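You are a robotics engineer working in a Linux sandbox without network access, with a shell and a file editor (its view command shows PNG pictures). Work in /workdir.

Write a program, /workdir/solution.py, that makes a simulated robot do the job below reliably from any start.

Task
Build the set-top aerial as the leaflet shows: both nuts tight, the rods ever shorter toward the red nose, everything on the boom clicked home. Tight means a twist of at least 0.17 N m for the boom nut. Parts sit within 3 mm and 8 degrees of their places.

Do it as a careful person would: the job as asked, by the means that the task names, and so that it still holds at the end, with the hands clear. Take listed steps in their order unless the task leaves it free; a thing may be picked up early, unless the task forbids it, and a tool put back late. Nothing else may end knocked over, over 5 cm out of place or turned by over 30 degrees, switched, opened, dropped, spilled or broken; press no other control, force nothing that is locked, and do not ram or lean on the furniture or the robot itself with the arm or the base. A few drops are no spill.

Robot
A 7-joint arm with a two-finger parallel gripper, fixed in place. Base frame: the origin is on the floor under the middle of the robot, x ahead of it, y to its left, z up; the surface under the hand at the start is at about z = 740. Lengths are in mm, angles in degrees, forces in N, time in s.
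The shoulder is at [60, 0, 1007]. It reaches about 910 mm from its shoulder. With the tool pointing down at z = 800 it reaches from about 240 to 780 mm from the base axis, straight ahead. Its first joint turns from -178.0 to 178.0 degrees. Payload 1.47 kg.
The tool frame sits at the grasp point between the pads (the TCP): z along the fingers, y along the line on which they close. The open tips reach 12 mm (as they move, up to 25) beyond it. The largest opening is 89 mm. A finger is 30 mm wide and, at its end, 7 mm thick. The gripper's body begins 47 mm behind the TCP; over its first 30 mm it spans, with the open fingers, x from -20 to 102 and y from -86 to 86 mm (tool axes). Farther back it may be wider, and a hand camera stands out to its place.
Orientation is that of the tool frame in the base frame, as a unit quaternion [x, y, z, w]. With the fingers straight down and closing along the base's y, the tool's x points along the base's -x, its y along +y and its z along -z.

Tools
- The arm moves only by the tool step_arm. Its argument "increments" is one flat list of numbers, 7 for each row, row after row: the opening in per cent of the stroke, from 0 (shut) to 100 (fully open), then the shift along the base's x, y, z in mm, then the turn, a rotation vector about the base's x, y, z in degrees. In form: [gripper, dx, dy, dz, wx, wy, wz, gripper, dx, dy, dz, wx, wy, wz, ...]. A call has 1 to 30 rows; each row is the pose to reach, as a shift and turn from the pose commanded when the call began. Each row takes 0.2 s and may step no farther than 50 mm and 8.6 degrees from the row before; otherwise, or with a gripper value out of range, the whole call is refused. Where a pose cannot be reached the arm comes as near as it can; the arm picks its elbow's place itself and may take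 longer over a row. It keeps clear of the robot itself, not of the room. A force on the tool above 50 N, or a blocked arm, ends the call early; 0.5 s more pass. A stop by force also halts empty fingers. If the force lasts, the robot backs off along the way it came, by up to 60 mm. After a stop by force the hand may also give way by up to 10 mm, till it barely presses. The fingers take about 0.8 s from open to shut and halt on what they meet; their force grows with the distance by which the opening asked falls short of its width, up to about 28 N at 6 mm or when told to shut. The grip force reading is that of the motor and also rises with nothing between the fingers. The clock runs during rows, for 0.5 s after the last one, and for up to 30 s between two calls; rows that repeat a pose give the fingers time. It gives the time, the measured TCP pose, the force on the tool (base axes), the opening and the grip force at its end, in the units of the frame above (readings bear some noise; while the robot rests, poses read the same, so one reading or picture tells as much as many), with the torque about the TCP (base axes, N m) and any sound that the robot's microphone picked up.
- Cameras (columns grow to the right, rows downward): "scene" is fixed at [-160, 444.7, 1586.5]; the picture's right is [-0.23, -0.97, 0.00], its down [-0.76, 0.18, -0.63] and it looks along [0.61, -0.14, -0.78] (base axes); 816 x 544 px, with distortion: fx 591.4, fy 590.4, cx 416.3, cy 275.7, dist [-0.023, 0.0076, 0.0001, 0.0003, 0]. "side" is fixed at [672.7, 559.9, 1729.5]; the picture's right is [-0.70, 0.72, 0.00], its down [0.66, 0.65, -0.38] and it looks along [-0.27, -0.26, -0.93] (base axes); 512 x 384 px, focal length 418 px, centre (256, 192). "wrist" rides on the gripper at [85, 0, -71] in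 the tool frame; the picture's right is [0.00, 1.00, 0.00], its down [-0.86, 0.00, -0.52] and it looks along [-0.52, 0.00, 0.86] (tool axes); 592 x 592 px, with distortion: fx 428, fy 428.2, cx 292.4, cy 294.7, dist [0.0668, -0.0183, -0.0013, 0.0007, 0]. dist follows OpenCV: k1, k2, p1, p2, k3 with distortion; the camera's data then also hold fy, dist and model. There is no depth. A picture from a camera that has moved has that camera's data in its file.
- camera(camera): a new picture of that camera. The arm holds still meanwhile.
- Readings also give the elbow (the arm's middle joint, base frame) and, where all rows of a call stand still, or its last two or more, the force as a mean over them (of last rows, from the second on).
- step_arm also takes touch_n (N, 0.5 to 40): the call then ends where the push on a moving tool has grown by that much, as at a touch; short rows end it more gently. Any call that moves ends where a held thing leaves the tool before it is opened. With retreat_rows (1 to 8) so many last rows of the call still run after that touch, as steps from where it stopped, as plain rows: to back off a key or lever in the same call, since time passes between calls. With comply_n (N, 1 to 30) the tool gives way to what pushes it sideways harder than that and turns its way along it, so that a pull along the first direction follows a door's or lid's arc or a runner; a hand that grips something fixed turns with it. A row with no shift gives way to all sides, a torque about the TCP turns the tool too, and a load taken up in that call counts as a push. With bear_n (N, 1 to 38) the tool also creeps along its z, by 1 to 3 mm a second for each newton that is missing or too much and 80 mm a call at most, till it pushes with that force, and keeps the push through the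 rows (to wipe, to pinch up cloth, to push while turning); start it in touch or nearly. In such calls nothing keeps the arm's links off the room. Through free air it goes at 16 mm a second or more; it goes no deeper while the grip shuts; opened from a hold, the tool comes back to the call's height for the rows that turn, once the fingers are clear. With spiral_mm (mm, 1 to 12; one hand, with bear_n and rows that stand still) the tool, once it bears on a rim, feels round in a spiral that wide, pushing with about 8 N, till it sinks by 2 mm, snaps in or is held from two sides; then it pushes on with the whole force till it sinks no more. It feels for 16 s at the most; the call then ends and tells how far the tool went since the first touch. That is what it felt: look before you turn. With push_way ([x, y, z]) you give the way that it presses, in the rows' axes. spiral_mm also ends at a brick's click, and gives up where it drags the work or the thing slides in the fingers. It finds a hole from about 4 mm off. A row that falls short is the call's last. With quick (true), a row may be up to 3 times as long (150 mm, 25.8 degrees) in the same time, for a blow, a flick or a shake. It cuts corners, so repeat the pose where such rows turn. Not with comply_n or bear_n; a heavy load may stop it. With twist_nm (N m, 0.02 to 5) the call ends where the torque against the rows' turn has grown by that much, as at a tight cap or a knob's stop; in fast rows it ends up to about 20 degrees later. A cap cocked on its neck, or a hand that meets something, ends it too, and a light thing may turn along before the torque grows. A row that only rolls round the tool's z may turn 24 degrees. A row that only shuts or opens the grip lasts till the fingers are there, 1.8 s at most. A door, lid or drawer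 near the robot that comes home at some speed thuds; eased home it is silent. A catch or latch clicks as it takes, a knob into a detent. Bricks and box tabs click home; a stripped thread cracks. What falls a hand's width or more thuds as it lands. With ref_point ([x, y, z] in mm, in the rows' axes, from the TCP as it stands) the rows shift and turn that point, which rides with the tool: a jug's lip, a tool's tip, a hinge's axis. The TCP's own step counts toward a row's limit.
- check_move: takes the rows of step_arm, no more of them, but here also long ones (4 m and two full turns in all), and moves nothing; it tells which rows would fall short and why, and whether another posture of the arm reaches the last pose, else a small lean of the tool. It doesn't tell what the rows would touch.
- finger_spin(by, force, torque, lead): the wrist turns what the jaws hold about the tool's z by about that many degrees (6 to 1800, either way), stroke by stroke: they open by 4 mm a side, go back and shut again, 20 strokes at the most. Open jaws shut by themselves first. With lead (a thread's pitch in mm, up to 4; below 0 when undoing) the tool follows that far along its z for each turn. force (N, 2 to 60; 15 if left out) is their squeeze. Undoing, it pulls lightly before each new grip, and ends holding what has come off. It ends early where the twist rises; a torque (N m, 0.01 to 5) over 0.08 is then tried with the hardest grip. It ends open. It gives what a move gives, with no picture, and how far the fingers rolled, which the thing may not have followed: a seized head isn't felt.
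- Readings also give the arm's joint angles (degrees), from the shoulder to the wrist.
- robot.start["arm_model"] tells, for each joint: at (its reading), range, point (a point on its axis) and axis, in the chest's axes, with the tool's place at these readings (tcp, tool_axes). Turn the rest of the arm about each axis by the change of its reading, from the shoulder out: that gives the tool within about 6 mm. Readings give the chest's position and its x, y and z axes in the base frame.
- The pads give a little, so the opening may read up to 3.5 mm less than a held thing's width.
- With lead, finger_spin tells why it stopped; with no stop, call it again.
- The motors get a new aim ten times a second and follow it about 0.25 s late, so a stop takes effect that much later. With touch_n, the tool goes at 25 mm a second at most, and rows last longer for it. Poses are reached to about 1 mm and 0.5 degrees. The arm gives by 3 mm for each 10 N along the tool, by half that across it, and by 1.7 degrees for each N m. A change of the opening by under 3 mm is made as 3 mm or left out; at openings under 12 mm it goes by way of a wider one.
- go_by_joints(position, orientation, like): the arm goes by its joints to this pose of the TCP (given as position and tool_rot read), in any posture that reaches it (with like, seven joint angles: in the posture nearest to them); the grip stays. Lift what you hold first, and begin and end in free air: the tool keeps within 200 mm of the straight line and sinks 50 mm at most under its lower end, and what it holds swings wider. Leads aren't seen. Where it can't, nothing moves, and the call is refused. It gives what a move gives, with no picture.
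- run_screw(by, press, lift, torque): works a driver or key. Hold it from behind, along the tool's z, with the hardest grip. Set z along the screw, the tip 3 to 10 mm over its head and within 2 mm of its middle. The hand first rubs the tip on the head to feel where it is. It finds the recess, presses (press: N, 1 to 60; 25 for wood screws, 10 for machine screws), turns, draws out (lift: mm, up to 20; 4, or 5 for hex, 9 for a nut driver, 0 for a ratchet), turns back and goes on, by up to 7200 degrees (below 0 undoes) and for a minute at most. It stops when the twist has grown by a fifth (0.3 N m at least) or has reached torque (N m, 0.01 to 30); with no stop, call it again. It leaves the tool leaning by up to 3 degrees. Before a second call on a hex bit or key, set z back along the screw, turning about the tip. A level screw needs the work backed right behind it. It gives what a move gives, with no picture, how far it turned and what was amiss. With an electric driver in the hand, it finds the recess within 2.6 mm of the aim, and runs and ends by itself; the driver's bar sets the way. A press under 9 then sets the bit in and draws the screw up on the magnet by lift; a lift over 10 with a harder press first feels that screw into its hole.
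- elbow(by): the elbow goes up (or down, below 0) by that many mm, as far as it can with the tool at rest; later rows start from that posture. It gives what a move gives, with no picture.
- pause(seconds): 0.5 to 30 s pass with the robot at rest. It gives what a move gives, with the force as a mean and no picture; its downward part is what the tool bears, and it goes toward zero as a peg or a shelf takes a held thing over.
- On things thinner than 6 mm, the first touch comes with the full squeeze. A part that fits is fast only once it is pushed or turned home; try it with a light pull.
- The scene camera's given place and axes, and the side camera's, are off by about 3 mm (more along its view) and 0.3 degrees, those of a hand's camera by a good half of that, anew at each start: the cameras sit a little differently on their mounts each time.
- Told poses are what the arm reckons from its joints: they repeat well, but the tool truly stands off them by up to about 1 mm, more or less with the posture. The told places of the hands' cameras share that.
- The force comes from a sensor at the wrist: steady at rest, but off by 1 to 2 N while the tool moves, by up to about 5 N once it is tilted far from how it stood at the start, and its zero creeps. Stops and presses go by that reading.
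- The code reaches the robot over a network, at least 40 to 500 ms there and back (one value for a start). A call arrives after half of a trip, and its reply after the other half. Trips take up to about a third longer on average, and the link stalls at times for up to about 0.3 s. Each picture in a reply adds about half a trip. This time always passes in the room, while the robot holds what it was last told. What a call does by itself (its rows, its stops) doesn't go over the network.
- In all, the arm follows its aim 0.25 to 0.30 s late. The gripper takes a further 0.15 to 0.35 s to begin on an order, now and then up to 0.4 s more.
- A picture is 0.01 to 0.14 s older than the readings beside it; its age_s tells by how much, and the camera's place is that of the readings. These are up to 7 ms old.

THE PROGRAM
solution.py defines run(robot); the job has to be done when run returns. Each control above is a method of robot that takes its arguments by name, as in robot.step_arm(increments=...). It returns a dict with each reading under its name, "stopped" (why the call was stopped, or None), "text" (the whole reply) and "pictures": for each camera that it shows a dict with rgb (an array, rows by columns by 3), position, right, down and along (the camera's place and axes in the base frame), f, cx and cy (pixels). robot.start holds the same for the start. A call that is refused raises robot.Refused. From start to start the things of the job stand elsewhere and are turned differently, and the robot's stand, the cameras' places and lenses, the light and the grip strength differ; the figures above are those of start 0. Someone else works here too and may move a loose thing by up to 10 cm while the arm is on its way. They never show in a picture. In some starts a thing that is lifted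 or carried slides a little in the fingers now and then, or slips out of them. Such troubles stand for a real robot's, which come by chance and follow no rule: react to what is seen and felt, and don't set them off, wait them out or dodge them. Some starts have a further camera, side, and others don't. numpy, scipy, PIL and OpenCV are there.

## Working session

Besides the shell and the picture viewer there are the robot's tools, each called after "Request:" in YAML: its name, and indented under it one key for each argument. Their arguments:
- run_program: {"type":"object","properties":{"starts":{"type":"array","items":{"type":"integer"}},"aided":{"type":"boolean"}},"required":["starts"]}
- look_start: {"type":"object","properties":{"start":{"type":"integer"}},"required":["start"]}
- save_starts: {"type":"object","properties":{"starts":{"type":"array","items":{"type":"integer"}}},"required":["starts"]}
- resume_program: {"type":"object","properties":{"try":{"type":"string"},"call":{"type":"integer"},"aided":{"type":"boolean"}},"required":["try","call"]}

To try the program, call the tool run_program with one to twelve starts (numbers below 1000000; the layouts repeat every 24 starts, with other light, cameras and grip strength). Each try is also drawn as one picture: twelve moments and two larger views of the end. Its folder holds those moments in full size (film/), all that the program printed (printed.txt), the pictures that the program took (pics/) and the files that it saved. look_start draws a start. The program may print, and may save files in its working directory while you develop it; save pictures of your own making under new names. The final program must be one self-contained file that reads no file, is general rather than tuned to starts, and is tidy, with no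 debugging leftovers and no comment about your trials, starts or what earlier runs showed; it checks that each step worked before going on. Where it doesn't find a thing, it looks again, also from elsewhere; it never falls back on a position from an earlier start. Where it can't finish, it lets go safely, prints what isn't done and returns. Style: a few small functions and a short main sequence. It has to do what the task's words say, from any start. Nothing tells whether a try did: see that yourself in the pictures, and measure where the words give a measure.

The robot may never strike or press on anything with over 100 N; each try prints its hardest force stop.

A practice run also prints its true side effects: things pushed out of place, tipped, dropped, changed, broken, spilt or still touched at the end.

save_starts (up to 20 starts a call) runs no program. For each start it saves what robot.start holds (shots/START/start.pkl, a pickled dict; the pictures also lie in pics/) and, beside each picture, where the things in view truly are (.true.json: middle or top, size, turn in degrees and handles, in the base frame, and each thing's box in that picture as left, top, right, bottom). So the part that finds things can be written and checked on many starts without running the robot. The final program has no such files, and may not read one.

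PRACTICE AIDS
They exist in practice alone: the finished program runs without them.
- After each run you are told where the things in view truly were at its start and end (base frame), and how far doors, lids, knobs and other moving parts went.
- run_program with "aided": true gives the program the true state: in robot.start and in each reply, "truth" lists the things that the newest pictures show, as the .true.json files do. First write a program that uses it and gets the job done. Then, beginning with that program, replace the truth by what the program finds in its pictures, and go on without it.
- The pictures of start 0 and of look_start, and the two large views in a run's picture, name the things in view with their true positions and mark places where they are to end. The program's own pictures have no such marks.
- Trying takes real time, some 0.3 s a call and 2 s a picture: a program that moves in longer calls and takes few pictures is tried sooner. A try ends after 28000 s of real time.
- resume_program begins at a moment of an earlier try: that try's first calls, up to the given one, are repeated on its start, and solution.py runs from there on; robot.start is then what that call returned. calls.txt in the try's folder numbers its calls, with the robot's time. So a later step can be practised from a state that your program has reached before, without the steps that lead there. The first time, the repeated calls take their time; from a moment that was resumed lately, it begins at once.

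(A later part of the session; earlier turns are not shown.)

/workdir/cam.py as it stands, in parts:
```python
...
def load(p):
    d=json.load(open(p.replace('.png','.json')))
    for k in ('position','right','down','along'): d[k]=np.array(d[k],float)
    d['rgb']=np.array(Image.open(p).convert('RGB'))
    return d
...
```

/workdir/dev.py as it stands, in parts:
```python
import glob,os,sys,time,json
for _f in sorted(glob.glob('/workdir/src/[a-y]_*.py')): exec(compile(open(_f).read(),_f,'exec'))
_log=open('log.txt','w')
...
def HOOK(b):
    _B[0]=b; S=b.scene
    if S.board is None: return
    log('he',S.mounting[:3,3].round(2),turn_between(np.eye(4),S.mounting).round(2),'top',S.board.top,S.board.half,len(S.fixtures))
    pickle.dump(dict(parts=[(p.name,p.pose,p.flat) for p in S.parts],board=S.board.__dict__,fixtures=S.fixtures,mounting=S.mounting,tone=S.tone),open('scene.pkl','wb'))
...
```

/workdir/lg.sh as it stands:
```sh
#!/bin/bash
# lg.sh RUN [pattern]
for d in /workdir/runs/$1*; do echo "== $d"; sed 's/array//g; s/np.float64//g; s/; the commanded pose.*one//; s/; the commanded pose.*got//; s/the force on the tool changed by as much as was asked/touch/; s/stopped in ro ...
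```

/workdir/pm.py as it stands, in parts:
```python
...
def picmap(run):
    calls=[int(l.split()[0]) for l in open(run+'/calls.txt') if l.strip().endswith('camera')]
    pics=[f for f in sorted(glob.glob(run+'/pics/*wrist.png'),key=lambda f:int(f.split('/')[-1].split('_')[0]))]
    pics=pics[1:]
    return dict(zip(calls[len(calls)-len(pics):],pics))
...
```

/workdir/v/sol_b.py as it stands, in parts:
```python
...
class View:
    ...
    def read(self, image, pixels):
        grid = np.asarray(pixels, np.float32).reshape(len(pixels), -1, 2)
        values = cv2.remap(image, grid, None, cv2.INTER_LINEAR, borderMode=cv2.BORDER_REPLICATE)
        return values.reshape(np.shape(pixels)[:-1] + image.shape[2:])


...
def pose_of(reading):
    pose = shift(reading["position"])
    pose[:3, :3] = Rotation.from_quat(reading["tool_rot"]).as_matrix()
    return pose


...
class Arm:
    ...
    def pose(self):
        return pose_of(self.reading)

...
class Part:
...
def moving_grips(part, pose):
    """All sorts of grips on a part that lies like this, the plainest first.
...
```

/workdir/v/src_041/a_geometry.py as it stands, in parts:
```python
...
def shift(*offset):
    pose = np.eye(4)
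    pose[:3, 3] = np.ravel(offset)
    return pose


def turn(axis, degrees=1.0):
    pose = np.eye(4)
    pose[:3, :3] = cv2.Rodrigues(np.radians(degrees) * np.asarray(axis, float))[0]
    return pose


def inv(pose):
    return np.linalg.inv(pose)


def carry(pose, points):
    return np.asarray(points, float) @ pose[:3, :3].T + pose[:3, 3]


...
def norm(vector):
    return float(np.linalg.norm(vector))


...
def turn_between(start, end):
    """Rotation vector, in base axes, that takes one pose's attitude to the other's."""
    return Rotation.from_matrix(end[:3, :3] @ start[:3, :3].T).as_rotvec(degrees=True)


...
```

```bash
cd /workdir && ./lg.sh 042 "SETBACK|no way|secure|trail|pop|Trace|detect|shove|thud|met|reflector|rearr" 160; awk '{printf "%s %s %s | ", $1,$2,$4}' runs/041_start135/calls.txt | fold -w 4000 | tail -c 3500; echo; ls runs/041_start135/pics | grep png | tr '\n' ' '; cat pm.py
```

```text
== /workdir/runs/042_start135
[52|24] detect foot 0.63 True u-0 v26 z7 tilt0
[52|24] detect boom 0.94 True u-1 v-122 z15 tilt0
[52|24] detect reflector 0.7 True u-46 v122 z20 tilt0
[52|24] detect rod 260 0.67 True u261 v18 z18 tilt0
[52|24] detect rod 240 0.61 True u-223 v16 z18 tilt0
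[52|24] detect rod 220 0.65 True u337 v18 z18 tilt0
[52|24] detect rod 200 0.5 True u-368 v80 z1 tilt90
[52|24] detect rod 180 0.72 True u223 v18 z18 tilt0
[52|24] detect rod 160 0.52 True u-331 v65 z9 tilt90
[52|24] detect rod 140 0.53 True u-260 v-54 z9 tilt90
[52|24] detect rod 120 0.67 True u299 v18 z18 tilt0
[52|24] detect box 0.66 True u-25 v-59 z25 tilt0
[52|24] detect lid 0.82 True u44 v-83 z10 tilt0
[52|24] detect nut 0.83 True u169 v115 z8 tilt0
[52|24] detect nut 0.82 True u180 v-5 z8 tilt0
[52|24] detect pillar 0.73 True u-164 v29 z20 tilt0
[52|24] detect pillar 0.72 True u-291 v-62 z20 tilt0
[128|44] detect rod 200 0.57 True u-368 v80 z1 tilt90
[128|44] detect rod 160 0.69 True u-331 v65 z9 tilt90
[128|44] detect rod 140 0.63 True u-259 v-54 z9 tilt90
[681|216] rearrange rod 240 u-222 v15 z18 tilt0 > 0 lean 30 30 ((17.6), (30.6)) [0. 10. 34.] [-2. -81. 748.]
[724|236] sight reflector 0.74 [0.37 -0.78 0. ] [-0. 0. 0.01]
[729|239] gripped reflector 6.3 6.8 [-0.2 0.1 -0. ]
[737|245] hold reflector firm (0.82, ([-0.21, -0.07, -0.02]), ([-0., 0., -0.])) (0.86, ([-0.1 , -0.06, -0.44]), ([0. , 0.4, -0. ]))
[748|253] home reflector [0.09 0.17 -0.04]
[752|256] sight reflector 0.81 [0.15 0.47 0.15] [0.43 -0.4 0.09]
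[752|256] done reflector 3
[840|319] SETBACK rod 220 the hand was stopped on its way row 5: the held thing left the tool
[867|332] detect rod 220 0.68 True u254 v20 z7 tilt180
[867|332] rearrange rod 220 u254 v20 z7 tilt180 > 114 lean 15 51 (6.8, 13.8) [6. -46. -5.] [300. -149. 766.]
[916|356] detect rod 220 0.67 True u289 v-143 z9 tilt90
[916|356] rearrange rod 220 u289 v-143 z9 tilt90 > 8 lean 30 52 (6.8, 19.8) [19. -70. 29.] [287. -107. 749.]
[966|381] detect rod 220 0.77 True u286 v-106 z18 tilt0
[1001|407] no way rod 200 u-368 v80 z1 tilt90
[1001|407] rearrange rod 160 u-331 v65 z9 tilt90 > 15 lean 20 55 (6.8, 13.8) [-22. 34. 26.] [-244. 71. 750.]
[1058|434] detect rod 160 0.65 True u-247 v70 z18 tilt0
[1058|434] rearrange rod 200 u-368 v80 z1 tilt90 > 90 lean 15 15 ((24.5), (37.5)) [-30. -8. 12.] [49. -66. 757.]
[1110|459] detect rod 200 0.65 True u57 v-81 z9 tilt90
[1110|459] rearrange rod 200 u57 v-81 z9 tilt90 > 15 lean 20 55 (6.8, 13.8) [22. -34. 26.] [288. -109. 750.]
[1168|486] detect rod 200 0.8 True u286 v-109 z18 tilt0
[1200|510] rearrange rod 180 u222 v18 z18 tilt0 > 0 lean 15 15 ((17.6), (30.6)) [0. 15. 30.] [226. -45. 748.]
[1313|581] rearrange rod 140 u-259 v-53 z9 tilt90 > 15 lean 20 55 (6.8, 13.8) [-22. 34. 26.] [-258. -59. 750.]
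[1372|610] detect rod 140 0.66 True u-261 v-59 z18 tilt0
2.6 step_arm | 169 633.4 step_arm | 170 633.5 camera | 171 635.1 step_arm | 172 636.7 step_arm | 173 638.6 step_arm | 174 639.4 step_arm | 175 641.0 step_arm | 176 642.0 step_arm | 177 644.0 step_arm | 178 645.2 elbow | 179 646.0 step_arm | 180 646.1 camera | 181 647.9 step_arm | 182 648.7 step_arm | 183 650.7 step_arm | 184 651.8 step_arm | 185 652.8 step_arm | 186 653.8 step_arm | 187 654.8 step_arm | 188 655.9 step_arm | 189 656.9 step_arm | 190 658.5 step_arm | 191 660.6 step_arm | 192 662.0 step_arm | 193 662.1 camera | 194 666.1 step_arm | 195 667.1 step_arm | 196 667.2 camera | 197 668.8 step_arm | 198 670.4 step_arm | 199 672.2 step_arm | 200 673.1 st
ep_arm | 201 674.7 step_arm | 202 675.6 step_arm | 203 678.6 step_arm | 204 680.9 step_arm | 205 681.0 camera | 206 682.8 step_arm | 207 683.6 step_arm | 208 685.1 step_arm | 209 686.2 step_arm | 210 687.2 step_arm | 211 688.3 step_arm | 212 689.3 step_arm | 213 690.3 step_arm | 214 691.4 step_arm | 215 692.4 step_arm | 216 693.4 step_arm | 217 694.5 step_arm | 218 695.5 step_arm | 219 696.5 step_arm | 220 697.5 step_arm | 221 700.0 step_arm | 222 700.8 step_arm | 223 703.3 step_arm | 224 704.7 step_arm | 225 704.8 camera | 226 710.8 step_arm | 227 712.0 step_arm | 228 712.1 camera | 229 713.6 step_arm | 230 715.3 step_arm | 231 716.5 step_arm | 232 717.7 step_arm | 233 719.5 step_arm | 234 724.1 step_arm | 235 725.6 step_arm | 236 725.7 camera | 237 730.4 step_arm | 238 735.0 step_arm | 239 735.2 camera | 240 740.0 step_arm | 241 740.1 camera | 242 746.1 step_arm | 243 747.2 step_arm | 244 747.3 camera | 245 748.8 step_arm | 246 750.4 step_arm | 247 751.7 step_arm | 248 752.9 step_arm | 249 754.6 step_arm | 250 759.3 step_arm | 251 760.9 step_arm | 252 761.0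 camera | 253 765.7 step_arm | 254 770.3 step_arm | 255 770.4 camera | 256 775.9 step_arm | 257 776.0 camera | 258 785.0 step_arm | 259 786.2 step_arm | 260 786.3 camera | 261 787.9 step_arm | 262 789.5 step_arm | 263 790.8 step_arm | 264 792.0 step_arm | 265 793.8 step_arm | 266 795.6 step_arm | 267 795.7 camera | 268 800.4 step_arm | 269 805.1 step_arm | 270 805.2 camera | 271 809.9 step_arm | 272 810.0 camera | 273 818.3 step_arm | 274 819.3 step_arm | 275 822.5 step_arm | 276 827.2 step_arm | 277 829.2 step_arm | 278 830.2 step_arm | 279 830.4 camera | 280 831.9 step_arm | 281 833.5 step_arm | 282 834.8 step_arm | 283 835.9 step_arm | 284 837.7 step_arm | 285 842.4 step_arm | 286 844.4 step_arm | 287 844.5 camera | 288 849.2 step_arm | 289 853.9 step_arm | 290 854.0 camera | 291 858.7 step_arm | 292 858.8 camera | 293 864.3 step_arm | 294 865.5 step_arm | 295 865.6 camera | 296 867.2 step_arm | 297 868.8 step_arm | 298 870.0 step_arm | 299 871.2 step_arm | 300 872.8 step_arm | 301 877.4 step_arm | 302 878.9 step_arm | 303 879.0 camera | 304 883.7 step_arm | 305 888.3 step_arm | 306 888.5 camera | 307 893.2 step_arm | 308 893.3 camera | 309 901.6 step_arm | 310 902.8 step_arm | 311 902.9 camera | 312 904.5 step_arm | 313 906.1 step_arm | 314 907.3 step_arm | 315 908.7 step_arm | 316 910.3 step_arm | 317 912.1 step_arm | 318 912.2 camera | 319 916.9 step_arm | 320 921.6 step_arm | 321 921.7 camera | 322 926.4 step_arm | 323 926.5 camera | 324 935.0 step_arm | 325 936.0 step_arm | 326 939.7 step_arm | 327 944.4 step_arm | 328 946.6 step_arm | 329 947.7 step_arm | 330 947.8 camera | 331 949.4 step_arm | 332 951.0 step_arm | 333 952.2 step_arm | 334 953.6 step_arm | 335 955.1 step_arm | 336 959.8 step_arm | 337 960.8 step_arm | 
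000_scene.png 000_side.png 000_wrist.png 004_wrist.png 006_wrist.png 009_wrist.png 011_wrist.png 018_wrist.png 020_wrist.png 024_wrist.png 027_wrist.png 031_wrist.png 043_wrist.png 047_wrist.png 051_wrist.png 055_wrist.png 058_wrist.png 062_wrist.png 071_wrist.png 082_wrist.png 086_wrist.png 097_wrist.png 104_wrist.png 109_wrist.png 118_wrist.png 124_wrist.png 129_wrist.png 137_wrist.png 164_wrist.png 175_wrist.png 199_wrist.png 204_wrist.png 214_wrist.png 227_wrist.png 231_wrist.png 240_wrist.png 261_wrist.png 264_wrist.png 272_wrist.png 275_wrist.png 277_wrist.png 281_wrist.png 289_wrist.png 292_wrist.png 294_wrist.png 298_wrist.png 305_wrist.png 308_wrist.png 310_wrist.png 318_wrist.png 326_wrist.png 329_wrist.png 331_wrist.png 334_wrist.png 343_wrist.png 346_wrist.png 348_wrist.png 351_wrist.png 358_wrist.png 361_wrist.png 364_wrist.png 371_wrist.png import sys,glob,re
from PIL import Image, ImageDraw
import numpy as np
def picmap(run):
    calls=[int(l.split()[0]) for l in open(run+'/calls.txt') if l.strip().endswith('camera')]
    pics=[f for f in sorted(glob.glob(run+'/pics/*wrist.png'),key=lambda f:int(f.split('/')[-1].split('_')[0]))]
    pics=pics[1:]
    return dict(zip(calls[len(calls)-len(pics):],pics))
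if __name__=='__main__':
    run=glob.glob(f'/workdir/runs/{sys.argv[1]}*')[0]; m=picmap(run); cs=[int(a) for a in sys.argv[2:]]
    size=592 if len(cs)<=3 else 480 if len(cs)<=6 else 380; cols=min(len(cs),3 if len(cs)<=6 else 4)
    W=Image.new('RGB',(size*cols,size*((len(cs)+cols-1)//cols)))
    for i,c in enumerate(cs):
        c=min(m,key=lambda k:abs(k-c)); a=Image.open(m[c]).convert('RGB').resize((size,size),Image.LANCZOS)
        a=Image.fromarray((255*(np.array(a)/255.)**0.7).astype('uint8')); ImageDraw.Draw(a).text((3,3),str(c),fill=(255,255,0)); W.paste(a,(i%cols*size,i//cols*size))
    W.save('/workdir/v/p.png')
```

```bash
cd /workdir && cat src/g_world.py
```

```text
# ---------------------------------------------------------------- what is known of the scene

ROUGH = (8, 8, 8, 15, 15, 20)
ON_FLOOR = (4, 4, 0.05, 0.01, 0.01, 6)
ON_SEAT = (2, 2, 3, 1, 3, 3)
FINE = (3, 2, 1.5, 1.5)
CLOSE = (12, 8, 5, 3, 2.5, 2, 2)
GOOD_FIT, TIPPED, LEANING = 0.25, 0.85, 0.7
LOW_CARRY = 44


class Part:
    def __init__(self, name):
        self.name, self.shape, self.has_bar = name, SHAPES[name], name in (*RODS, "reflector")
        self.pose, self.flat, self.mounted = None, False, name == "foot"
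        self.doubted = self.cluttered = False

    @property
    def place(self):
        return carry(self.pose, self.shape.core)

    @property
    def cloud(self):
        return carry(self.pose, self.shape.cloud)

    def covers(self, point, margin):
        return self.shape.distances(carry(inv(self.pose), [point])).min() < margin

    def hides(self, points, eye, grow):
        back = inv(self.pose)
        return self.shape.hides(carry(back, points), carry(back, eye), grow)


class Scene:
    """The parts and the board, measured with the hand camera."""

    def __init__(self, arm):
        self.arm, self.board, self.tone, self.in_hand = arm, None, None, None
        self.mounting, self.fixtures, self.failed_grasps = np.eye(4), np.zeros((0, 3)), []
        self.parts = [Part(name) for name in ("foot", "boom", "reflector", *RODS, "box", "lid",
                                              "nut", "nut", "pillar", "pillar")]
        self.foot = self.parts[0]

    def named(self, name):
        return [part for part in self.parts if part.name == name]

    def known(self, but=()):
        return [part for part in self.parts if part.pose is not None and part not in (*but, self.in_hand)]

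    def seats(self, step):
        """The poses that a step's part may have when mounted."""
        yaws = range(0, 360, {"boom": 360, "pillar": 15, "nut": 15}.get(step.name, 180))
        return [self.foot.pose @ shift(step.seat) @ turn(Z, yaw) for yaw in yaws]

    def is_seated(self, step, pose):
        """Whether a part at this pose is on its seat, or at least in its guide."""
        return any(norm((pose - seat)[:2, 3]) < 4 and -4 < (pose - seat)[2, 3] < step.entry + 2
                   and norm(turn_between(seat, pose)) < 12 for seat in self.seats(step))

    def to_do(self):
        return [step for step in STEPS
                if not any(part.mounted and self.is_seated(step, part.pose) for part in self.named(step.name))]

    def near(self, point, but):
        """The known parts that might hide something at a point."""
        return [part for part in self.known(but) if part.covers(point, 70)]

    def hidden(self, part, pose, tool):
        """Whether other parts hide most of a part at this pose from the camera of a tool."""
        points, eye = carry(pose, part.shape.cloud[::3]), (tool @ CAMERA)[:3, 3]
        points = points[np.linalg.norm(points - tool[:3, 3], axis=1) < 130]
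        hides = np.zeros(len(points), bool)
        for other in self.near(carry(pose, part.shape.core), [part]):
            hides |= other.hides(points, eye, 1)
        return hides.mean() > 0.6

    def clutter(self, view, point):
        """The area, in square mm, that unknown things take up on the board round a point."""
        area = self.board.area(-6, 2).reshape(-1, 3)
        area = area[np.linalg.norm((area - point)[:, :2], axis=1) < 42]
        for part in self.known():
            area = area[~part.hides(area, view.eye, 4)]
        amounts = [colour_at([view], colour, area) for colour in ("metal", "black", "red", "orange", "blue")]
        return 4 * int((np.nan_to_num(amounts).max(0) > 0.6).sum()) if len(area) else 0

    def candidates(self, name, views, last):
        """Roughly fitted poses of a part that the views or its last poses suggest, the best first."""
        shape, tried = SHAPES[name], []
        for guess in guesses(name, views, self.board, self.known()) + last:
            place = carry(guess, shape.core)
            screens = [part for part in self.near(place, [self.foot]) if part.mounted]
            tried.append(fit(shape, guess, closest(views, place, 3, screens), ROUGH, (10, 6, 4, 2.5), screens))
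        tried.sort(key=lambda pair: -pair[1] * (LEANING if self.laid_flat(name, pair[0]) is None else 1))
        return [pose for pose, _ in tried]

    def identify(self, part, last, candidates, views):
        """Gives a part the best fitting of its last poses, its seats and some candidates; or no pose."""
        shape = part.shape
        steps = [step for step in STEPS if step.name == part.name
                 and any(other.name == step.base and other.mounted for other in self.known())
                 and not any(other.name == step.name and self.is_seated(step, other.pose) for other in self.known())]
        seats = [shift(Z * 3) @ self.seats(step)[0] for step in steps]
        seats = [fit(shape, seat, closest(views, seat[:3, 3], 5), ON_SEAT, (8, 5), self.near(seat[:3, 3], ()))[0]
                 for seat in seats]
        free = [pose for pose in last + candidates
                if not any(other.covers(carry(pose, shape.core), 2) for other in self.known([self.foot]))]
        fits = [result for result in (self.measure(part, pose, views) for pose in seats + free[:7])
                if self.can_lie(shape, result[0]) or any(alike(result[0], pose, 3, 8) for pose in last)
                or any(self.is_seated(step, result[0]) for step in steps)]
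        pose, score, flat = max(fits, key=lambda result: result[1], default=(None, 0, False))
        part.pose, part.flat = (pose if score > GOOD_FIT else None), flat
        NOTE("detect", part.name, round(score, 2), flat, WHERE(self, part))

    def detect(self, parts, views):
        """Looks for parts anywhere in the views; those that aren't found are left without a pose."""
        last = {part: [] if part.pose is None else [part.pose] for part in parts}
        for part in parts:
            part.pose, part.doubted = None, False
        for name, alikes in itertools.groupby(sorted(parts, key=self.parts.index), lambda part: part.name):
            alikes = list(alikes)
            candidates = self.candidates(name, views, [pose for part in alikes for pose in last[part]])
            for part in alikes:
                self.identify(part, last[part], candidates, views)

    def can_lie(self, shape, pose):
        """Whether a part at this pose rests on something, and is not inside it; a pin may be in a hole."""
        points = carry(pose, shape.cloud[np.abs(shape.cloud[:, :2]).max(1) > 2.5])
        heights = points[:, 2] - self.board.floor(points, 8)
        gap = min([np.where(self.board.past_table(points), np.abs(heights), heights).min(),
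                   *(part.shape.distances(carry(inv(part.pose), points)).min() for part in self.known())])
        return -3.7 < gap < BATTEN + 3 and self.board.before_leaflet(points.mean(0)[None]) > -8

    def is_propped(self, part, pose):
        """Whether a part at this pose touches another, or a batten."""
        points = np.concatenate([self.fixtures, *(other.cloud for other in self.known([part]))])
        return part.shape.distances(carry(inv(pose), points[points[:, 2] > self.board.top + 2])).min(initial=9) < 3

    def floors(self, name):
        return self.board.top + np.array([0, -BOARD_THICKNESS, *[BATTEN] * (name == "boom")])

    def laid_flat(self, name, pose):
        """The pose laid flat on a floor, if it nearly lies so; else None."""
        flat, corners = settled(SHAPES[name], pose, self.floors(name)), SHAPES[name].corners
        return flat if np.abs(carry(flat, corners) - carry(pose, corners))[:, 2].max() < 4.5 else None

    def flat_guesses(self, name, pose):
        """How a part that seems to have this pose may lie flat."""
        if name == "boom":
            return [settled(SHAPES[name], guess, [floor]) for floor in self.floors(name) for guess in boom_rolls(pose)]
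        return [flat for flat in [self.laid_flat(name, pose)] if flat is not None]

    def measure(self, part, guess, views):
        """Fits a part in several views; gives its pose, the score and whether it lies flat."""
        shape, place, is_boom = part.shape, carry(guess, part.shape.core), part.name == "boom"
        others = self.near(place, [part])
        views = closest(views, place, 5, others)

        def best(starts, slack):
            fits = [fit(shape, start, views, slack, (6, 4, *FINE)[not is_boom:], others) for start in starts]
            return max(((pose, score * (0.5 + holes_seen(pose, views) if is_boom and is_upright(pose) else 1))
                        for pose, score in fits), key=lambda result: result[1], default=(None, 0))

        pose, score = best(boom_rolls(guess) if is_boom else [guess], ROUGH)
        score *= LEANING / 2 if is_boom and not self.is_propped(part, pose) else LEANING
        flat, flat_score = best(self.flat_guesses(part.name, pose), ON_FLOOR)
        if flat_score > score:
            return flat, flat_score * (1 if is_upright(flat) else TIPPED), True
        grounded = dropped(shape, pose, self.floors(part.name))
        return (grounded if abs(grounded[2, 3] - pose[2, 3]) < 3.5 else pose), score, False

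    def calibrate(self, views, reaches):
        """Finds how the camera sits on the hand, by making all views agree on the parts."""
        parts = self.known()
        slack = np.concatenate([(3, 3, 3, 0.3, 0.3, 0.3), *[ON_FLOOR if part.flat else ROUGH for part in parts],
                                *[(0.3, 0.3, 0.3, 0.08, 0.08, 0.08)] * len(views)])
        state, first = np.zeros(len(slack)), 6 + 6 * len(parts)
        state[:6] = *self.mounting[:3, 3], *turn_between(np.eye(4), self.mounting)
        for view in views:
            view.pose = view.told @ self.mounting
        for reach in reaches:
            normal, pull = np.diag(slack ** -2.0), -state / slack ** 2
            for (i, part), (j, view) in itertools.product(enumerate(parts), enumerate(views)):
                if match := match_edges(view, part.shape, part.pose, reach, self.near(part.place, [part])):
                    points, normals, offsets, sure, _ = match
                    eye = -pixel_slopes(view, points, normals, view.eye)
                    slopes = np.c_[eye[:, :3] @ view.pose[:3, :3], eye[:, 3:] @ view.pose[:3, :3],
                                   pixel_slopes(view, points, normals, part.place), eye]
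                    index = np.r_[0:6, 6 + 6 * i:12 + 6 * i, first + 6 * j:first + 6 * j + 6]
                    weighted = slopes.T * sure / (1 + (offsets / (reach / 2)) ** 2) ** 2 / 2
                    normal[np.ix_(index, index)] += weighted @ slopes
                    pull[index] += weighted @ offsets
            step = np.linalg.solve(normal, pull)
            state += step
            self.mounting = shift(state[:3]) @ turn(state[3:6])
            for part, move in zip(parts, step[6:first].reshape(-1, 6)):
                part.pose = nudge(part.pose, move, part.place)
            for view, stray in zip(views, state[first:].reshape(-1, 6)):
                view.pose = nudge(view.told @ self.mounting, stray, view.told[:3, 3])

    def calibrate_on_foot(self, views):
        """A first calibration, so that the heights seen can be trusted: the foot rests on the board."""
        foot = self.foot
        for guess in foot_guesses("foot", views, self.board, ()):
            foot.pose, foot.flat = fit(foot.shape, guess, views, ON_FLOOR, (12, 8, 6))[0], True
            self.calibrate(views, (10, 8, 6, 4, *FINE))
            NOTE("he", self.mounting[:3, 3].round(2), turn_between(np.eye(4), self.mounting).round(2))

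    @property
    def ceiling(self):
        """The height above which the hand can go anywhere."""
        tops = [carry(part.pose, part.shape.corners)[:, 2].max() for part in self.known()]
        return max(tops + [self.board.top + STUD_TOP]) + 15

    def relief(self, points):
        """The height that a carried point keeps: low over the board, and in gentle slopes over taller things."""
        low = self.board.top + LOW_CARRY
        tall = np.concatenate([carry(part.pose, part.shape.sparse) for part in self.known()]) + Z * 14
        tall = tall[tall[:, 2] > low]
        slopes = tall[:, 2] - 1.2 * np.maximum(cdist(points[:, :2], tall[:, :2]) - 25, 0)
        return np.maximum(slopes.max(1, initial=low), self.board.leaflet(points))

    def look(self):
        view = self.arm.picture()
        view.pose = view.told @ self.mounting
        self.tone = view.balance(self.tone)
        return view

    def look_at(self, point, distance, bearings, most=3):
        views, self.arm.opening = [], 100
        for pose in lookouts(self.arm, point, distance, bearings)[:most]:
            self.arm.travel(pose, self.ceiling + 20)
            views.append(self.look())
        return views

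    def sweep(self, distance, bearings):
        """Views of the whole board and what is round it."""
        return [view for k, x in enumerate((-0.78, 0, 0.78)) for view in self.look_at(
            carry(self.board.pose, (x * self.board.half[0], 0, self.board.top)), distance, bearings[::(-1) ** k])]

    def strayed(self, views, but):
        """Measures anew the loose parts that the views show; gives those that have left their places."""
        for part in self.known(but):
            if not part.mounted and sum(view.shows(part.place[None], 25)[0] for view in views) > 1:
                pose, score, flat = self.measure(part, part.pose, views)
                if score < 1.5 * GOOD_FIT:
                    NOTE("strayed", part.name, round(score, 2))
                    yield part
                else:
                    part.pose, part.flat = pose, flat

    def foot_shifted(self, views):
        """Whether the views show the foot's place without the foot in it."""
        foot = self.foot
        if foot.pose is None:
            return False
        views = [view for view in views if view.shows(carry(foot.pose, foot.shape.corners)).mean() > 0.4]
        return len(views) > 1 and fit(foot.shape, foot.pose, views, ON_FLOOR, FINE, self.known([foot]))[1] < GOOD_FIT

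    def search(self, parts):
        """Looks for parts round their last places, and then everywhere from new sides."""
        places = [part.place for part in parts if part.pose is not None]
        views = [view for place in distinct([(0, place) for place in places], 60)
                 for view in self.look_at(place, 330, (-50, -310, -180, -100, -260))]
        if self.foot_shifted(views):
            self.find_aerial()
        parts = [*parts, *self.strayed(views, parts)]
        for distance, bearings in ((400, (-45, -315)), (340, (-110, -250)), (460, (-25, -180, -335)), (0, ())):
            if views:
                self.detect(parts, views)
            if not (parts := [part for part in parts if part.pose is None]) or not bearings:
                return
            views += self.sweep(distance, bearings)

    def find_aerial(self):
        """Looks for the foot where it has been shifted to; what is mounted goes with it."""
        foot = self.foot
        views = self.look_at(foot.place, 400, (-50, -310, -180, -100, -260))
        tried = [foot.pose, *foot_guesses("foot", views, self.board, ())]
        pose, score = max((fit(foot.shape, guess, views, (15, 15, *ON_FLOOR[2:]), (24, 16, *CLOSE)) for guess in tried),
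                          key=lambda result: result[1])
        NOTE("aerial", round(score, 2), (pose - foot.pose)[:3, 3].round(1))
        if score > GOOD_FIT:
            self.move(foot, pose @ turn(Z, 180 * (pose[:3, 0] @ foot.pose[:3, 0] < 0)))
        for part in self.parts:
            part.doubted &= not part.mounted

    def move(self, part, pose):
        """Notes a part's new pose; the rest of the aerial goes with a mounted part."""
        change = pose @ inv(part.pose)
        for other in self.known():
            if other is part or (part.mounted and other.mounted):
                other.pose = change @ other.pose

    def sight(self, part, view, slack):
        """Fits a part, with what is mounted on it, to one close view; it has to show near its place."""
        shape, group = part.shape, [part]
        for other in self.known([part]):
            if part.mounted and other.mounted and other.pose[2, 3] > part.pose[2, 3]:
                shape = shape.joined(other.shape, carry(inv(part.pose), other.pose[:3, 3]))
                group.append(other)
        others = self.near(part.place, group) + [other for other in self.parts if other is self.in_hand]
        pose, score = fit(shape, part.pose, [view], slack, CLOSE, others)
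        NOTE("sight", part.name, round(score, 2), (carry(pose, part.shape.core) - part.place).round(2), turn_between(part.pose, pose).round(2))
        if score < GOOD_FIT or norm(carry(pose, part.shape.core) - part.place) > 6:
            part.doubted = True
            raise Setback(f"the {part.name} is not where it should be")
        return pose

    def refresh(self, part, view):
        self.move(part, self.sight(part, view, ON_FLOOR if part.flat else (3, 3, 0.7, 2, 2, 3)))

    def inspect(self, part, point):
        """Measures a part before it is taken at a point; anything unknown there first calls for a look round."""
        view = self.look()
        self.refresh(part, view)
        NOTE("clutter", self.clutter(view, point))
        if not part.cluttered and self.clutter(view, point) > 120:
            part.cluttered = True
            raise Setback("something lies in the way")

    def measure_hold(self, hold, view):
        """Where the held part is in the tool's frame; it may have slid in the fingers."""
        tool, shape = view.tool, self.in_hand.shape
        firm, slid = (fit(shape, tool @ hold, [view], slack, reaches, axes=tool) for slack, reaches in (
            ((1.5, 1, 0.3, 0.1, 0.3, 0.1), CLOSE), ((6, 1, 6, 0.3, 12, 0.3), (24, 16, *CLOSE))))
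        apart = np.abs(carry(firm[0], shape.corners) - carry(slid[0], shape.corners)).max()
        pose, score = slid if apart > 2.5 and slid[1] > firm[1] + 0.1 else firm
        NOTE("hold", self.in_hand.name, "slid" if pose is slid[0] else "firm", *((round(r[1], 2), (inv(tool) @ r[0] - hold)[:3, 3].round(2), turn_between(hold, inv(tool) @ r[0]).round(1)) for r in (firm, slid)))
        if score < GOOD_FIT:
            raise Setback("it does not sit in the fingers as it should")
        self.in_hand.pose = pose
        return inv(tool) @ pose

    def find_board(self):
        """Finds the board from the first picture and a look round from high above it."""
        arm, shoulder = self.arm, self.arm.kinematics.shoulder
        views, place = [View(arm.robot.start["pictures"]["wrist"], Shape(finger_solids(arm.gap)))], arm.pose[:3, 3]
        self.tone = views[0].board_tone()
        if self.tone is not None:
            views[0].balance(self.tone)
            with contextlib.suppress(Setback):
                place = Board(views, TABLE).pose[:3, 3]
        out = (place - shoulder) * (1, 1, 0)
        place = at_level(shoulder + unit(out) * np.clip(norm(out), 350, 520), TABLE + 350)
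        poses = [shift(place) @ down(arm.bearing(place) + bearing) for bearing in (-60, -180, -300)]
        with contextlib.suppress(Setback):
            arm.call("go_by_joints", position=place.tolist(), like=arm.kinematics.solve(poses[0]).tolist(),
                     orientation=Rotation.from_matrix(poses[0][:3, :3]).as_quat().tolist())
        for pose in poses:
            arm.travel(pose, TABLE + 200)
            views.append(arm.picture())
        tones = [tone for view in views if (tone := view.board_tone()) is not None]
        if not tones:
            raise Setback("the board is not in sight")
        self.tone = np.median(tones, 0)
        for view in views:
            view.balance(self.tone)
        self.board = Board(views, TABLE + BOARD_THICKNESS)
        return views

    def feel_board(self):
        """Touches a bare spot of the board to learn its height."""
        arm, spot = self.arm, Room(self, None).spots[0]
        pose = shift(spot + Z * tip_reach(20)) @ down(arm.bearing(spot) - 180)
        arm.opening = opening(20)
        arm.travel(shift(Z * 12) @ pose, self.ceiling)
        arm.move(shift(Z * -12) @ pose, pace=2, touch_n=3)
        rise = arm.pose[2, 3] - pose[2, 3]
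        NOTE("board", rise)
        arm.follow(shift(Z * 20) @ arm.aim)
        if abs(rise) < 4:
            self.board.top += rise
            for part in self.known():
                part.pose = shift(Z * rise) @ part.pose

    def survey(self):
        """Finds the board and the parts, and calibrates the camera on them."""
        views = self.find_board()
        for _ in range(2):
            middle = self.board.pose[:3, 3]
            views += self.sweep(380, (-305, -55))
            self.board = Board(views, self.board.top)
            if norm(self.board.pose[:3, 3] - middle) < 50:
                break
        self.fixtures = self.board.fixtures()
        self.calibrate_on_foot(views)
        self.detect(self.parts, views)
        self.feel_board()
        self.calibrate(views, (4, 3, 2, *FINE[1:]))
        self.detect([part for part in self.parts if not part.flat], views)
        self.search([part for part in self.parts if part.pose is None or not (part.flat and is_upright(part.pose))])
        if self.foot.pose is None:
            raise GiveUp("the foot is nowhere to be seen")
        self.foot.pose = self.foot.pose @ turn(Z, 180 * (self.foot.pose[:3, 0] @ self.board.pose[:3, 0] < 0))
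```

```bash
cd /workdir && python3 pm.py 041_start135 228 244 260 279 295 311 && cp v/p.png v/p1.png; ./lg.sh 042 "." 160 | sed -n '/rearrange rod 240/,+8p'; cat src/b_parts.py
```

```text
[681|216] rearrange rod 240 u-222 v15 z18 tilt0 > 0 lean 30 30 ((17.6), (30.6)) [0. 10. 34.] [-2. -81. 748.]
[688|219] sight rod 240 0.75 [-0.38 -0.26 0. ] [-0. -0. -0.01]
[688|219] clutter 0
[693|222] gripped rod 240 18.0 17.6 [-0.6 1.2 -0.3]
[712|230] set down rod 240 [-0.3 0.8 0.1] row 4: touch
[724|236] sight reflector 0.74 [0.37 -0.78 0. ] [-0. 0. 0.01]
[724|236] clutter 0
[729|239] gripped reflector 6.3 6.8 [-0.2 0.1 -0. ]
[737|245] hold reflector firm (0.82, ([-0.21, -0.07, -0.02]), ([-0., 0., -0.])) (0.86, ([-0.1 , -0.06, -0.44]), ([0. , 0.4, -0. ]))
# ---------------------------------------------------------------- the kit and the hand
# A part's frame has its origin at the middle of its underside, z up and y along its rod or long
# side; the boom's and the foot's x points toward the nose.

def saddle(top):
    legs = [("black", (0, side * 12.2, 5.35), (17.6, 3.25, 10.7), None) for side in (1, -1)]
    pin = ("black", (0, 0, 7.2), (4, 4, 7), 2)
    return [("black", (0, 0, (10.7 + top) / 2), (17.6, 27.6, top - 10.7), None), *legs, pin]


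def bar(length, height, root=13.8):
    end = length / 2 - 5.5
    return [solid for side in (1, -1) for solid in (
        ("metal", (0, side * (root + end) / 2, height), (6.8, end - root, 6.8), 1),
        ("red", (0, side * (end + 2.75), height), (6.8, 5.5, 6.8), 1))]


STUDS = (-111, 111)
SEATS = {"reflector": -175, "box": -143, "rod 260": -81, "rod 240": -49, "rod 220": -17,
         "rod 200": 15, "rod 180": 47, "rod 160": 79, "rod 140": 143, "rod 120": 175}
RODS = {f"rod {length}": length for length in range(260, 100, -20)}
EITHER_WAY_UP = ("pillar", "boom")
PLATE_TOP, STUD_TOP, PILLAR_TOP, BOOM_TOP, BAR_HEIGHT = 14, 83, 40, 14, 17.7
SHAPES = {
    "foot": Shape([("iron", (0, 0, PLATE_TOP / 2), (276, 83, PLATE_TOP), None)]
                  + [("metal", (x, 0, (PLATE_TOP + STUD_TOP) / 2), (5.8, 5.8, STUD_TOP - PLATE_TOP), 2)
                     for x in STUDS], bevel=2.3),
    "pillar": Shape([("metal", (0, 0, 20), (20.2, 20.2, PILLAR_TOP), 2)], [(Z * PILLAR_TOP, 6.3, 1)]),
    "boom": Shape([("metal", (-2, 0, 7), (376, 20, BOOM_TOP), None), ("red", (190, 0, 7), (8, 20, BOOM_TOP), None)],
                  [(X * x + Z * z, 6.85 if x in STUDS else 5.05, way)
                   for x in (*STUDS, *SEATS.values()) for z, way in ((BOOM_TOP, 1), (0, -1))]),
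    "nut": Shape([("blue", (0, 0, 8.35), (25, 25, 8.7), 2), ("blue", (0, 0, 2), (12, 12, 4), 2)], [(Z * 12.7, 6, 1)]),
    "box": Shape([("orange", (0, 0, 24.65), (23.6, 33.6, 16.1), None)] + saddle(16.6)),
    "lid": Shape([("orange", (0, 0, 10.1), (24, 34, 7), None), ("orange", (0, 0, 3.3), (18, 28, 6.6), None)]),
    "reflector": Shape(saddle(30) + bar(270, 22.6) + bar(270, 57.6, 6.75)
                       + [("black", (0, 0, 46.1), (5.6, 13.5, 32.2), None)]),
    **{name: Shape(saddle(24.5) + bar(length, BAR_HEIGHT)) for name, length in RODS.items()},
}

Step = collections.namedtuple("Step", "name base seat entry")
Step.__doc__ = "A part, what it goes on, its place on the foot, and how far above that it meets its guide."
BOOM_SEAT = PLATE_TOP + PILLAR_TOP
NUT_SEAT, SADDLE_SEAT = BOOM_SEAT + BOOM_TOP, BOOM_SEAT + BOOM_TOP - 10.7
STEPS = [
    *(Step("pillar", "foot", (x, 0, PLATE_TOP), STUD_TOP - PLATE_TOP) for x in STUDS),
    Step("boom", "foot", (0, 0, BOOM_SEAT), STUD_TOP - BOOM_SEAT),
    *(Step("nut", "boom", (x, 0, NUT_SEAT), STUD_TOP - NUT_SEAT) for x in STUDS),
    Step("box", "boom", (SEATS["box"], 0, SADDLE_SEAT), 10.7),
    Step("lid", "box", (SEATS["box"], 0, SADDLE_SEAT + 26.1), 6.6),
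    *(Step(name, "boom", (SEATS[name], 0, SADDLE_SEAT), 10.7) for name in ("reflector", *RODS)),
]

CAMERA = np.eye(4)
CAMERA[:3] = np.transpose([[0, 1, 0], [-0.8565, 0, -0.5161], [-0.5161, 0, 0.8565], [85, 0, -71]])


def tip_reach(gap):
    """How far the finger tips stand out beyond the tool's origin at this opening."""
    return np.sqrt(55 ** 2 - (gap / 2 - 9) ** 2) - 29.8


def finger_solids(gap):
    half, tip = gap / 2, tip_reach(gap)
    return [("hand", (0, side * (half + out), tip - back), size, None) for side in (1, -1)
            for out, back, size in ((3.5, 20.5, (31, 7, 41)), (10.75, 24.25, (18, 7.5, 33.5)),
                                    (16, 48, (28, 22, 14)), (26, 63, (28, 48, 18)))]


@functools.cache
def hand_shape(gap):
    return Shape(finger_solids(gap) + [
        ("hand", (5, 0, -66), (54, 104, 38), None), ("hand", (0, 0, -120), (80, 104, 70), None),
        ("hand", (-44.5, 0, -104.5), (25, 36, 37), None), ("hand", (92, 0, -86), (36, 32, 36), None),
        ("hand", (58, 0, -112), (44, 30, 26), None), ("hand", (0, 0, -225), (90, 90, 140), 2)])
```

View /workdir/v/p1.png

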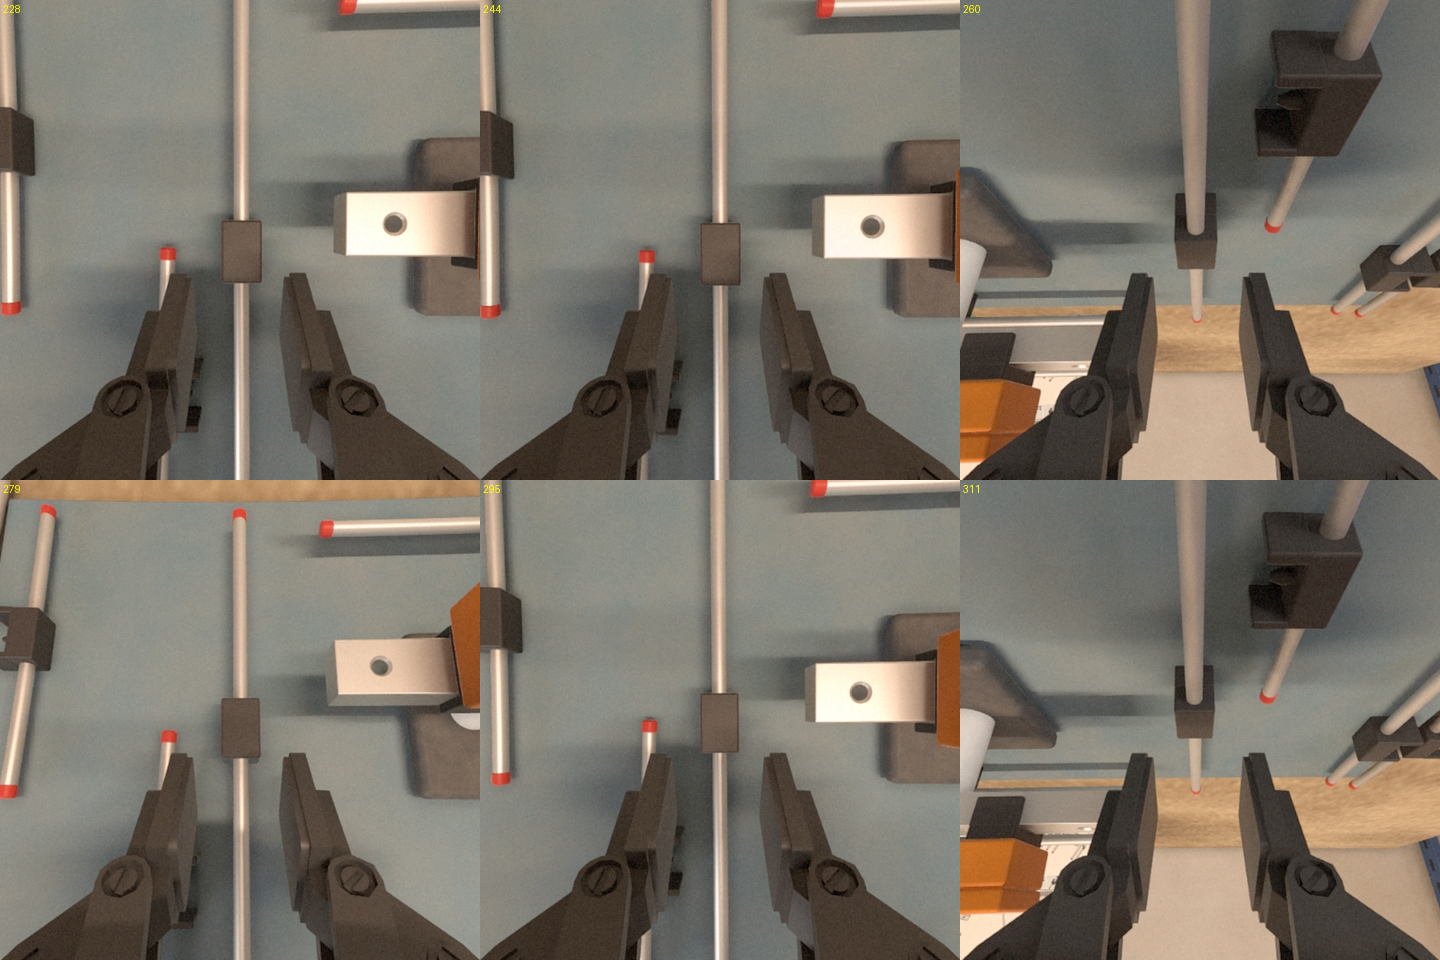

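```bash
cd /workdir && cat > solution.py <<'E'
def run(robot):
    print(robot.start['text'])
E
```

```text
(no output)
```

Request:
resume_program:
  try: "041_start135"
  call: 231
  aided: true

```text
start 135: the program ran to its end; ended at 717 s after 0 calls; force stops 0; side effects: none; picture: runs/043_start135/film.png
truly, at the start (base frame, mm): aerial boom middle [261.0, 329.0, 763.0], turned -45.0 degrees; boom pillar middle [251.0, 552.0, 768.0], turned 84.0 degrees; boom pillar middle [96.0, 580.0, 768.0], turned -129.0 degrees; boom nut middle [545.0, 377.0, 754.0], turned -100.0 degrees; boom nut middle [468.0, 286.0, 754.0], turned -129.0 degrees; aerial rod middle [541.0, 244.0, 760.0], turned -45.0 degrees; aerial rod middle [200.0, 585.0, 760.0], turned -45.0 degrees; aerial rod middle [595.0, 190.0, 760.0], turned -45.0 degrees; aerial rod middle [139.0, 738.0, 749.0], turned -51.0 degrees; aerial rod middle [514.0, 271.0, 760.0], turned -45.0 degrees; aerial rod middle [155.0, 701.0, 757.0], turned -47.0 degrees; aerial rod middle [128.0, 559.0, 757.0], turned 128.0 degrees; aerial rod middle [568.0, 217.0, 760.0], turned -45.0 degrees; twin-rod reflector middle [399.0, 534.0, 779.0], turned 45.0 degrees; terminal box middle [286.0, 393.0, 764.0], turned -45.0 degrees; terminal box lid middle [318.0, 327.0, 755.0], turned 52.0 degrees
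truly, at the end (base frame, mm): aerial boom middle [366.0, 435.0, 809.0], turned -45.0 degrees; boom pillar middle [286.0, 515.0, 782.0], turned 63.0 degrees; boom pillar middle [443.0, 357.0, 782.0], turned 179.0 degrees; boom nut middle [286.0, 514.0, 822.0], turned -141.0 degrees; boom nut middle [443.0, 357.0, 822.0], turned -29.0 degrees; aerial rod middle [541.0, 244.0, 760.0], turned -45.0 degrees; aerial rod middle [200.0, 585.0, 760.0], turned -45.0 degrees; aerial rod middle [595.0, 191.0, 760.0], turned -45.0 degrees; aerial rod middle [139.0, 738.0, 749.0], turned -51.0 degrees; aerial rod middle [514.0, 271.0, 760.0], turned -45.0 degrees; aerial rod middle [155.0, 701.0, 757.0], turned -46.0 degrees; aerial rod middle [129.0, 559.0, 757.0], turned 127.0 degrees; aerial rod middle [568.0, 218.0, 760.0], turned -45.0 degrees; twin-rod reflector middle [400.0, 534.0, 779.0], turned 45.0 degrees; terminal box middle [264.0, 537.0, 822.0], turned -45.0 degrees; terminal box lid middle [264.0, 537.0, 839.0], turned 135.0 degrees
clock: 716.5
position: [193.4, 580.0, 786.5]
tool_rot: [0.893, 0.371, 0.237, -0.098]
force: [0.3, -0.2, -1.0]
mean force: [0.2, -0.18, -0.89]
wrist_torque: [0.08, -0.03, 0.0]
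finger_gap: 30.9
finger_force: 0.0
joint angles: [92.5, 30.1, -16.2, 117.7, -45.8, 11.9, 78.4]
elbow: [65.9, 190.9, 1235.0]
joints allow a turn about the tool's z of: [130.0, -270.0]
chest position: [-0.2, 0.1, 1007.0]
chest axes: [[1.0, 0.0, 0.0], [0.0, 1.0, 0.0], [0.0, 0.0, 1.0]]
```

Request:
resume_program:
  try: "041_start135"
  call: 230
  aided: true

```text
start 135: the program ran to its end; ended at 715 s after 0 calls; force stops 0; side effects: none; picture: runs/044_start135/film.png
truly, at the start (base frame, mm): aerial boom middle [261.0, 329.0, 763.0], turned -45.0 degrees; boom pillar middle [251.0, 552.0, 768.0], turned 84.0 degrees; boom pillar middle [96.0, 580.0, 768.0], turned -129.0 degrees; boom nut middle [545.0, 377.0, 754.0], turned -100.0 degrees; boom nut middle [468.0, 286.0, 754.0], turned -129.0 degrees; aerial rod middle [541.0, 244.0, 760.0], turned -45.0 degrees; aerial rod middle [200.0, 585.0, 760.0], turned -45.0 degrees; aerial rod middle [595.0, 190.0, 760.0], turned -45.0 degrees; aerial rod middle [139.0, 738.0, 749.0], turned -51.0 degrees; aerial rod middle [514.0, 271.0, 760.0], turned -45.0 degrees; aerial rod middle [155.0, 701.0, 757.0], turned -47.0 degrees; aerial rod middle [128.0, 559.0, 757.0], turned 128.0 degrees; aerial rod middle [568.0, 217.0, 760.0], turned -45.0 degrees; twin-rod reflector middle [399.0, 534.0, 779.0], turned 45.0 degrees; terminal box middle [286.0, 393.0, 764.0], turned -45.0 degrees; terminal box lid middle [318.0, 327.0, 755.0], turned 52.0 degrees
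truly, at the end (base frame, mm): aerial boom middle [366.0, 435.0, 809.0], turned -45.0 degrees; boom pillar middle [286.0, 515.0, 782.0], turned 63.0 degrees; boom pillar middle [443.0, 357.0, 782.0], turned 179.0 degrees; boom nut middle [286.0, 514.0, 822.0], turned -141.0 degrees; boom nut middle [443.0, 357.0, 822.0], turned -29.0 degrees; aerial rod middle [541.0, 244.0, 760.0], turned -45.0 degrees; aerial rod middle [200.0, 585.0, 760.0], turned -45.0 degrees; aerial rod middle [595.0, 191.0, 760.0], turned -45.0 degrees; aerial rod middle [139.0, 738.0, 749.0], turned -51.0 degrees; aerial rod middle [514.0, 271.0, 760.0], turned -45.0 degrees; aerial rod middle [155.0, 701.0, 757.0], turned -46.0 degrees; aerial rod middle [129.0, 559.0, 757.0], turned 127.0 degrees; aerial rod middle [568.0, 218.0, 760.0], turned -45.0 degrees; twin-rod reflector middle [400.0, 534.0, 779.0], turned 45.0 degrees; terminal box middle [264.0, 537.0, 822.0], turned -45.0 degrees; terminal box lid middle [264.0, 537.0, 839.0], turned 135.0 degrees
clock: 715.3
position: [193.6, 580.2, 786.5]
tool_rot: [0.893, 0.371, 0.237, -0.098]
force: [0.3, -0.1, -1.0]
wrist_torque: [0.06, -0.03, 0.0]
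finger_gap: 30.9
finger_force: 0.1
joint angles: [92.5, 30.2, -16.1, 117.7, -45.8, 11.9, 78.4]
elbow: [65.9, 191.1, 1235.0]
joints allow a turn about the tool's z of: [130.0, -270.0]
chest position: [-0.2, 0.1, 1007.0]
chest axes: [[1.0, 0.0, 0.0], [0.0, 1.0, 0.0], [0.0, 0.0, 1.0]]
```

```bash
cd /workdir && cat > t29.py <<'E'
import glob,json
NOTE=HOOK=lambda *a:None
for f in sorted(glob.glob('/workdir/src/[a-y]_*.py')): exec(compile(open(f).read(),f,'exec'))
np.set_printoptions(suppress=True,precision=2)
T=pose_of({'position':[193.6,580.2,786.5],'tool_rot':[0.893,0.371,0.237,-0.098]})
p=Part('rod 240'); 
for yaw in (-45,135):
    p.pose=shift(200,585,748)@turn(Z,yaw)
    gs=moving_grips(p,p.pose)
    gs=[g for g in gs if abs(g.gap-30.6)<1 and norm(turn_between(p.pose@g.tool,T))<3 and norm((p.pose@g.tool-T)[:3,3])<6]
    for g in gs: print(yaw,g.cost,(T-p.pose@g.tool)[:3,3],carry(inv(p.pose@g.tool),T[:3,3]),turn_between(p.pose@g.tool,T))
from pm import picmap
m=picmap('/workdir/runs/041_start135')
for c in (228,244,260,279,295,311,330):
    j=json.load(open(m[c].replace('.png','.json'))); 
    C=np.eye(4); C[:3]=np.transpose([j['right'],j['down'],j['along'],j['position']])
    t=C@inv(CAMERA); print(c,t[:3,3],(t@shift(0,0,40))[:3,3],t[:3,2])
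E
python3 t29.py; ls runs/044_start135; sed -n 1,92p src/a_geometry.py
```

```text
-45 1.0 [0.39 1.99 4.27] [ 3.59 -1.13 -2.86] [-0.24  0.17  0.11]
-45 1.9 [1.45 3.05 1.67] [ 3.59 -1.13  0.14] [-0.24  0.17  0.11]
-45 3.4 [ 2.51  4.11 -0.92] [ 3.59 -1.13  3.14] [-0.24  0.17  0.11]
135 1.0 [0.39 1.99 4.27] [ 3.59 -1.13 -2.86] [-0.24  0.17  0.11]
135 1.9 [1.45 3.05 1.67] [ 3.59 -1.13  0.14] [-0.24  0.17  0.11]
135 3.4 [ 2.51  4.11 -0.92] [ 3.59 -1.13  3.14] [-0.24  0.17  0.11]
228 [178.25 566.24 820.95] [192.19 580.27 786.18] [ 0.35  0.35 -0.87]
244 [178.47 565.84 820.57] [192.56 579.83 785.85] [ 0.35  0.35 -0.87]
260 [179.64 566.61 820.96] [193.81 580.79 786.35] [ 0.35  0.35 -0.87]
279 [167.68 555.15 815.94] [187.53 575.1  787.51] [ 0.5   0.5  -0.71]
295 [175.92 562.88 829.23] [189.94 576.99 794.52] [ 0.35  0.35 -0.87]
311 [175.4  563.09 828.75] [189.53 577.39 794.17] [ 0.35  0.36 -0.86]
330 [180.61 567.49 829.85] [187.73 574.73 791.15] [ 0.18  0.18 -0.97]
calls.txt
film
film.png
printed.txt
solution.py
"""Builds the set-top aerial: pillars, boom, nuts, terminal box, lid, reflector, rods.

Parts are found by colour and measured by fitting their shapes to the edges in the hand camera's
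pictures. Lengths are in mm, angles in degrees; poses are 4 x 4 matrices in the base frame.
"""
import collections
import contextlib
import functools
import itertools

import cv2
import numpy as np
from scipy.spatial import cKDTree
from scipy.spatial.distance import cdist
from scipy.spatial.transform import Rotation

X, Y, Z = np.eye(3)


class Setback(Exception):
    """A step went wrong; it can be tried again after a new look."""


class GiveUp(Exception):
    """The job cannot be finished."""


# ---------------------------------------------------------------- poses

def shift(*offset):
    pose = np.eye(4)
    pose[:3, 3] = np.ravel(offset)
    return pose


def turn(axis, degrees=1.0):
    pose = np.eye(4)
    pose[:3, :3] = cv2.Rodrigues(np.radians(degrees) * np.asarray(axis, float))[0]
    return pose


def inv(pose):
    return np.linalg.inv(pose)


def carry(pose, points):
    return np.asarray(points, float) @ pose[:3, :3].T + pose[:3, 3]


def unit(vectors):
    return vectors / (np.linalg.norm(vectors, axis=-1, keepdims=True) + 1e-12)


def norm(vector):
    return float(np.linalg.norm(vector))


def heading(vector):
    return float(np.degrees(np.arctan2(vector[1], vector[0])))


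def wrap(degrees):
    return (degrees + 180) % 360 - 180


def angle(a, b):
    return float(np.degrees(np.arccos(np.clip(unit(a) @ unit(b), -1, 1))))


def turn_between(start, end):
    """Rotation vector, in base axes, that takes one pose's attitude to the other's."""
    return Rotation.from_matrix(end[:3, :3] @ start[:3, :3].T).as_rotvec(degrees=True)


def alike(one, two, distance, degrees):
    return norm((one - two)[:3, 3]) < distance and norm(turn_between(one, two)) < degrees


def nudge(pose, step, pivot):
    """The pose turned by step[3:] about a point and then shifted by step[:3]."""
    return shift(pivot + step[:3]) @ turn(step[3:]) @ shift(-pivot) @ pose


def is_upright(pose):
    return angle(pose[:3, 2], Z) < 30


def righted(pose, up, pivot):
    """The pose turned about a point till this way points straight up."""
    return nudge(pose, np.r_[0, 0, 0, unit(np.cross(up, Z)) * angle(up, Z)], pivot)
```

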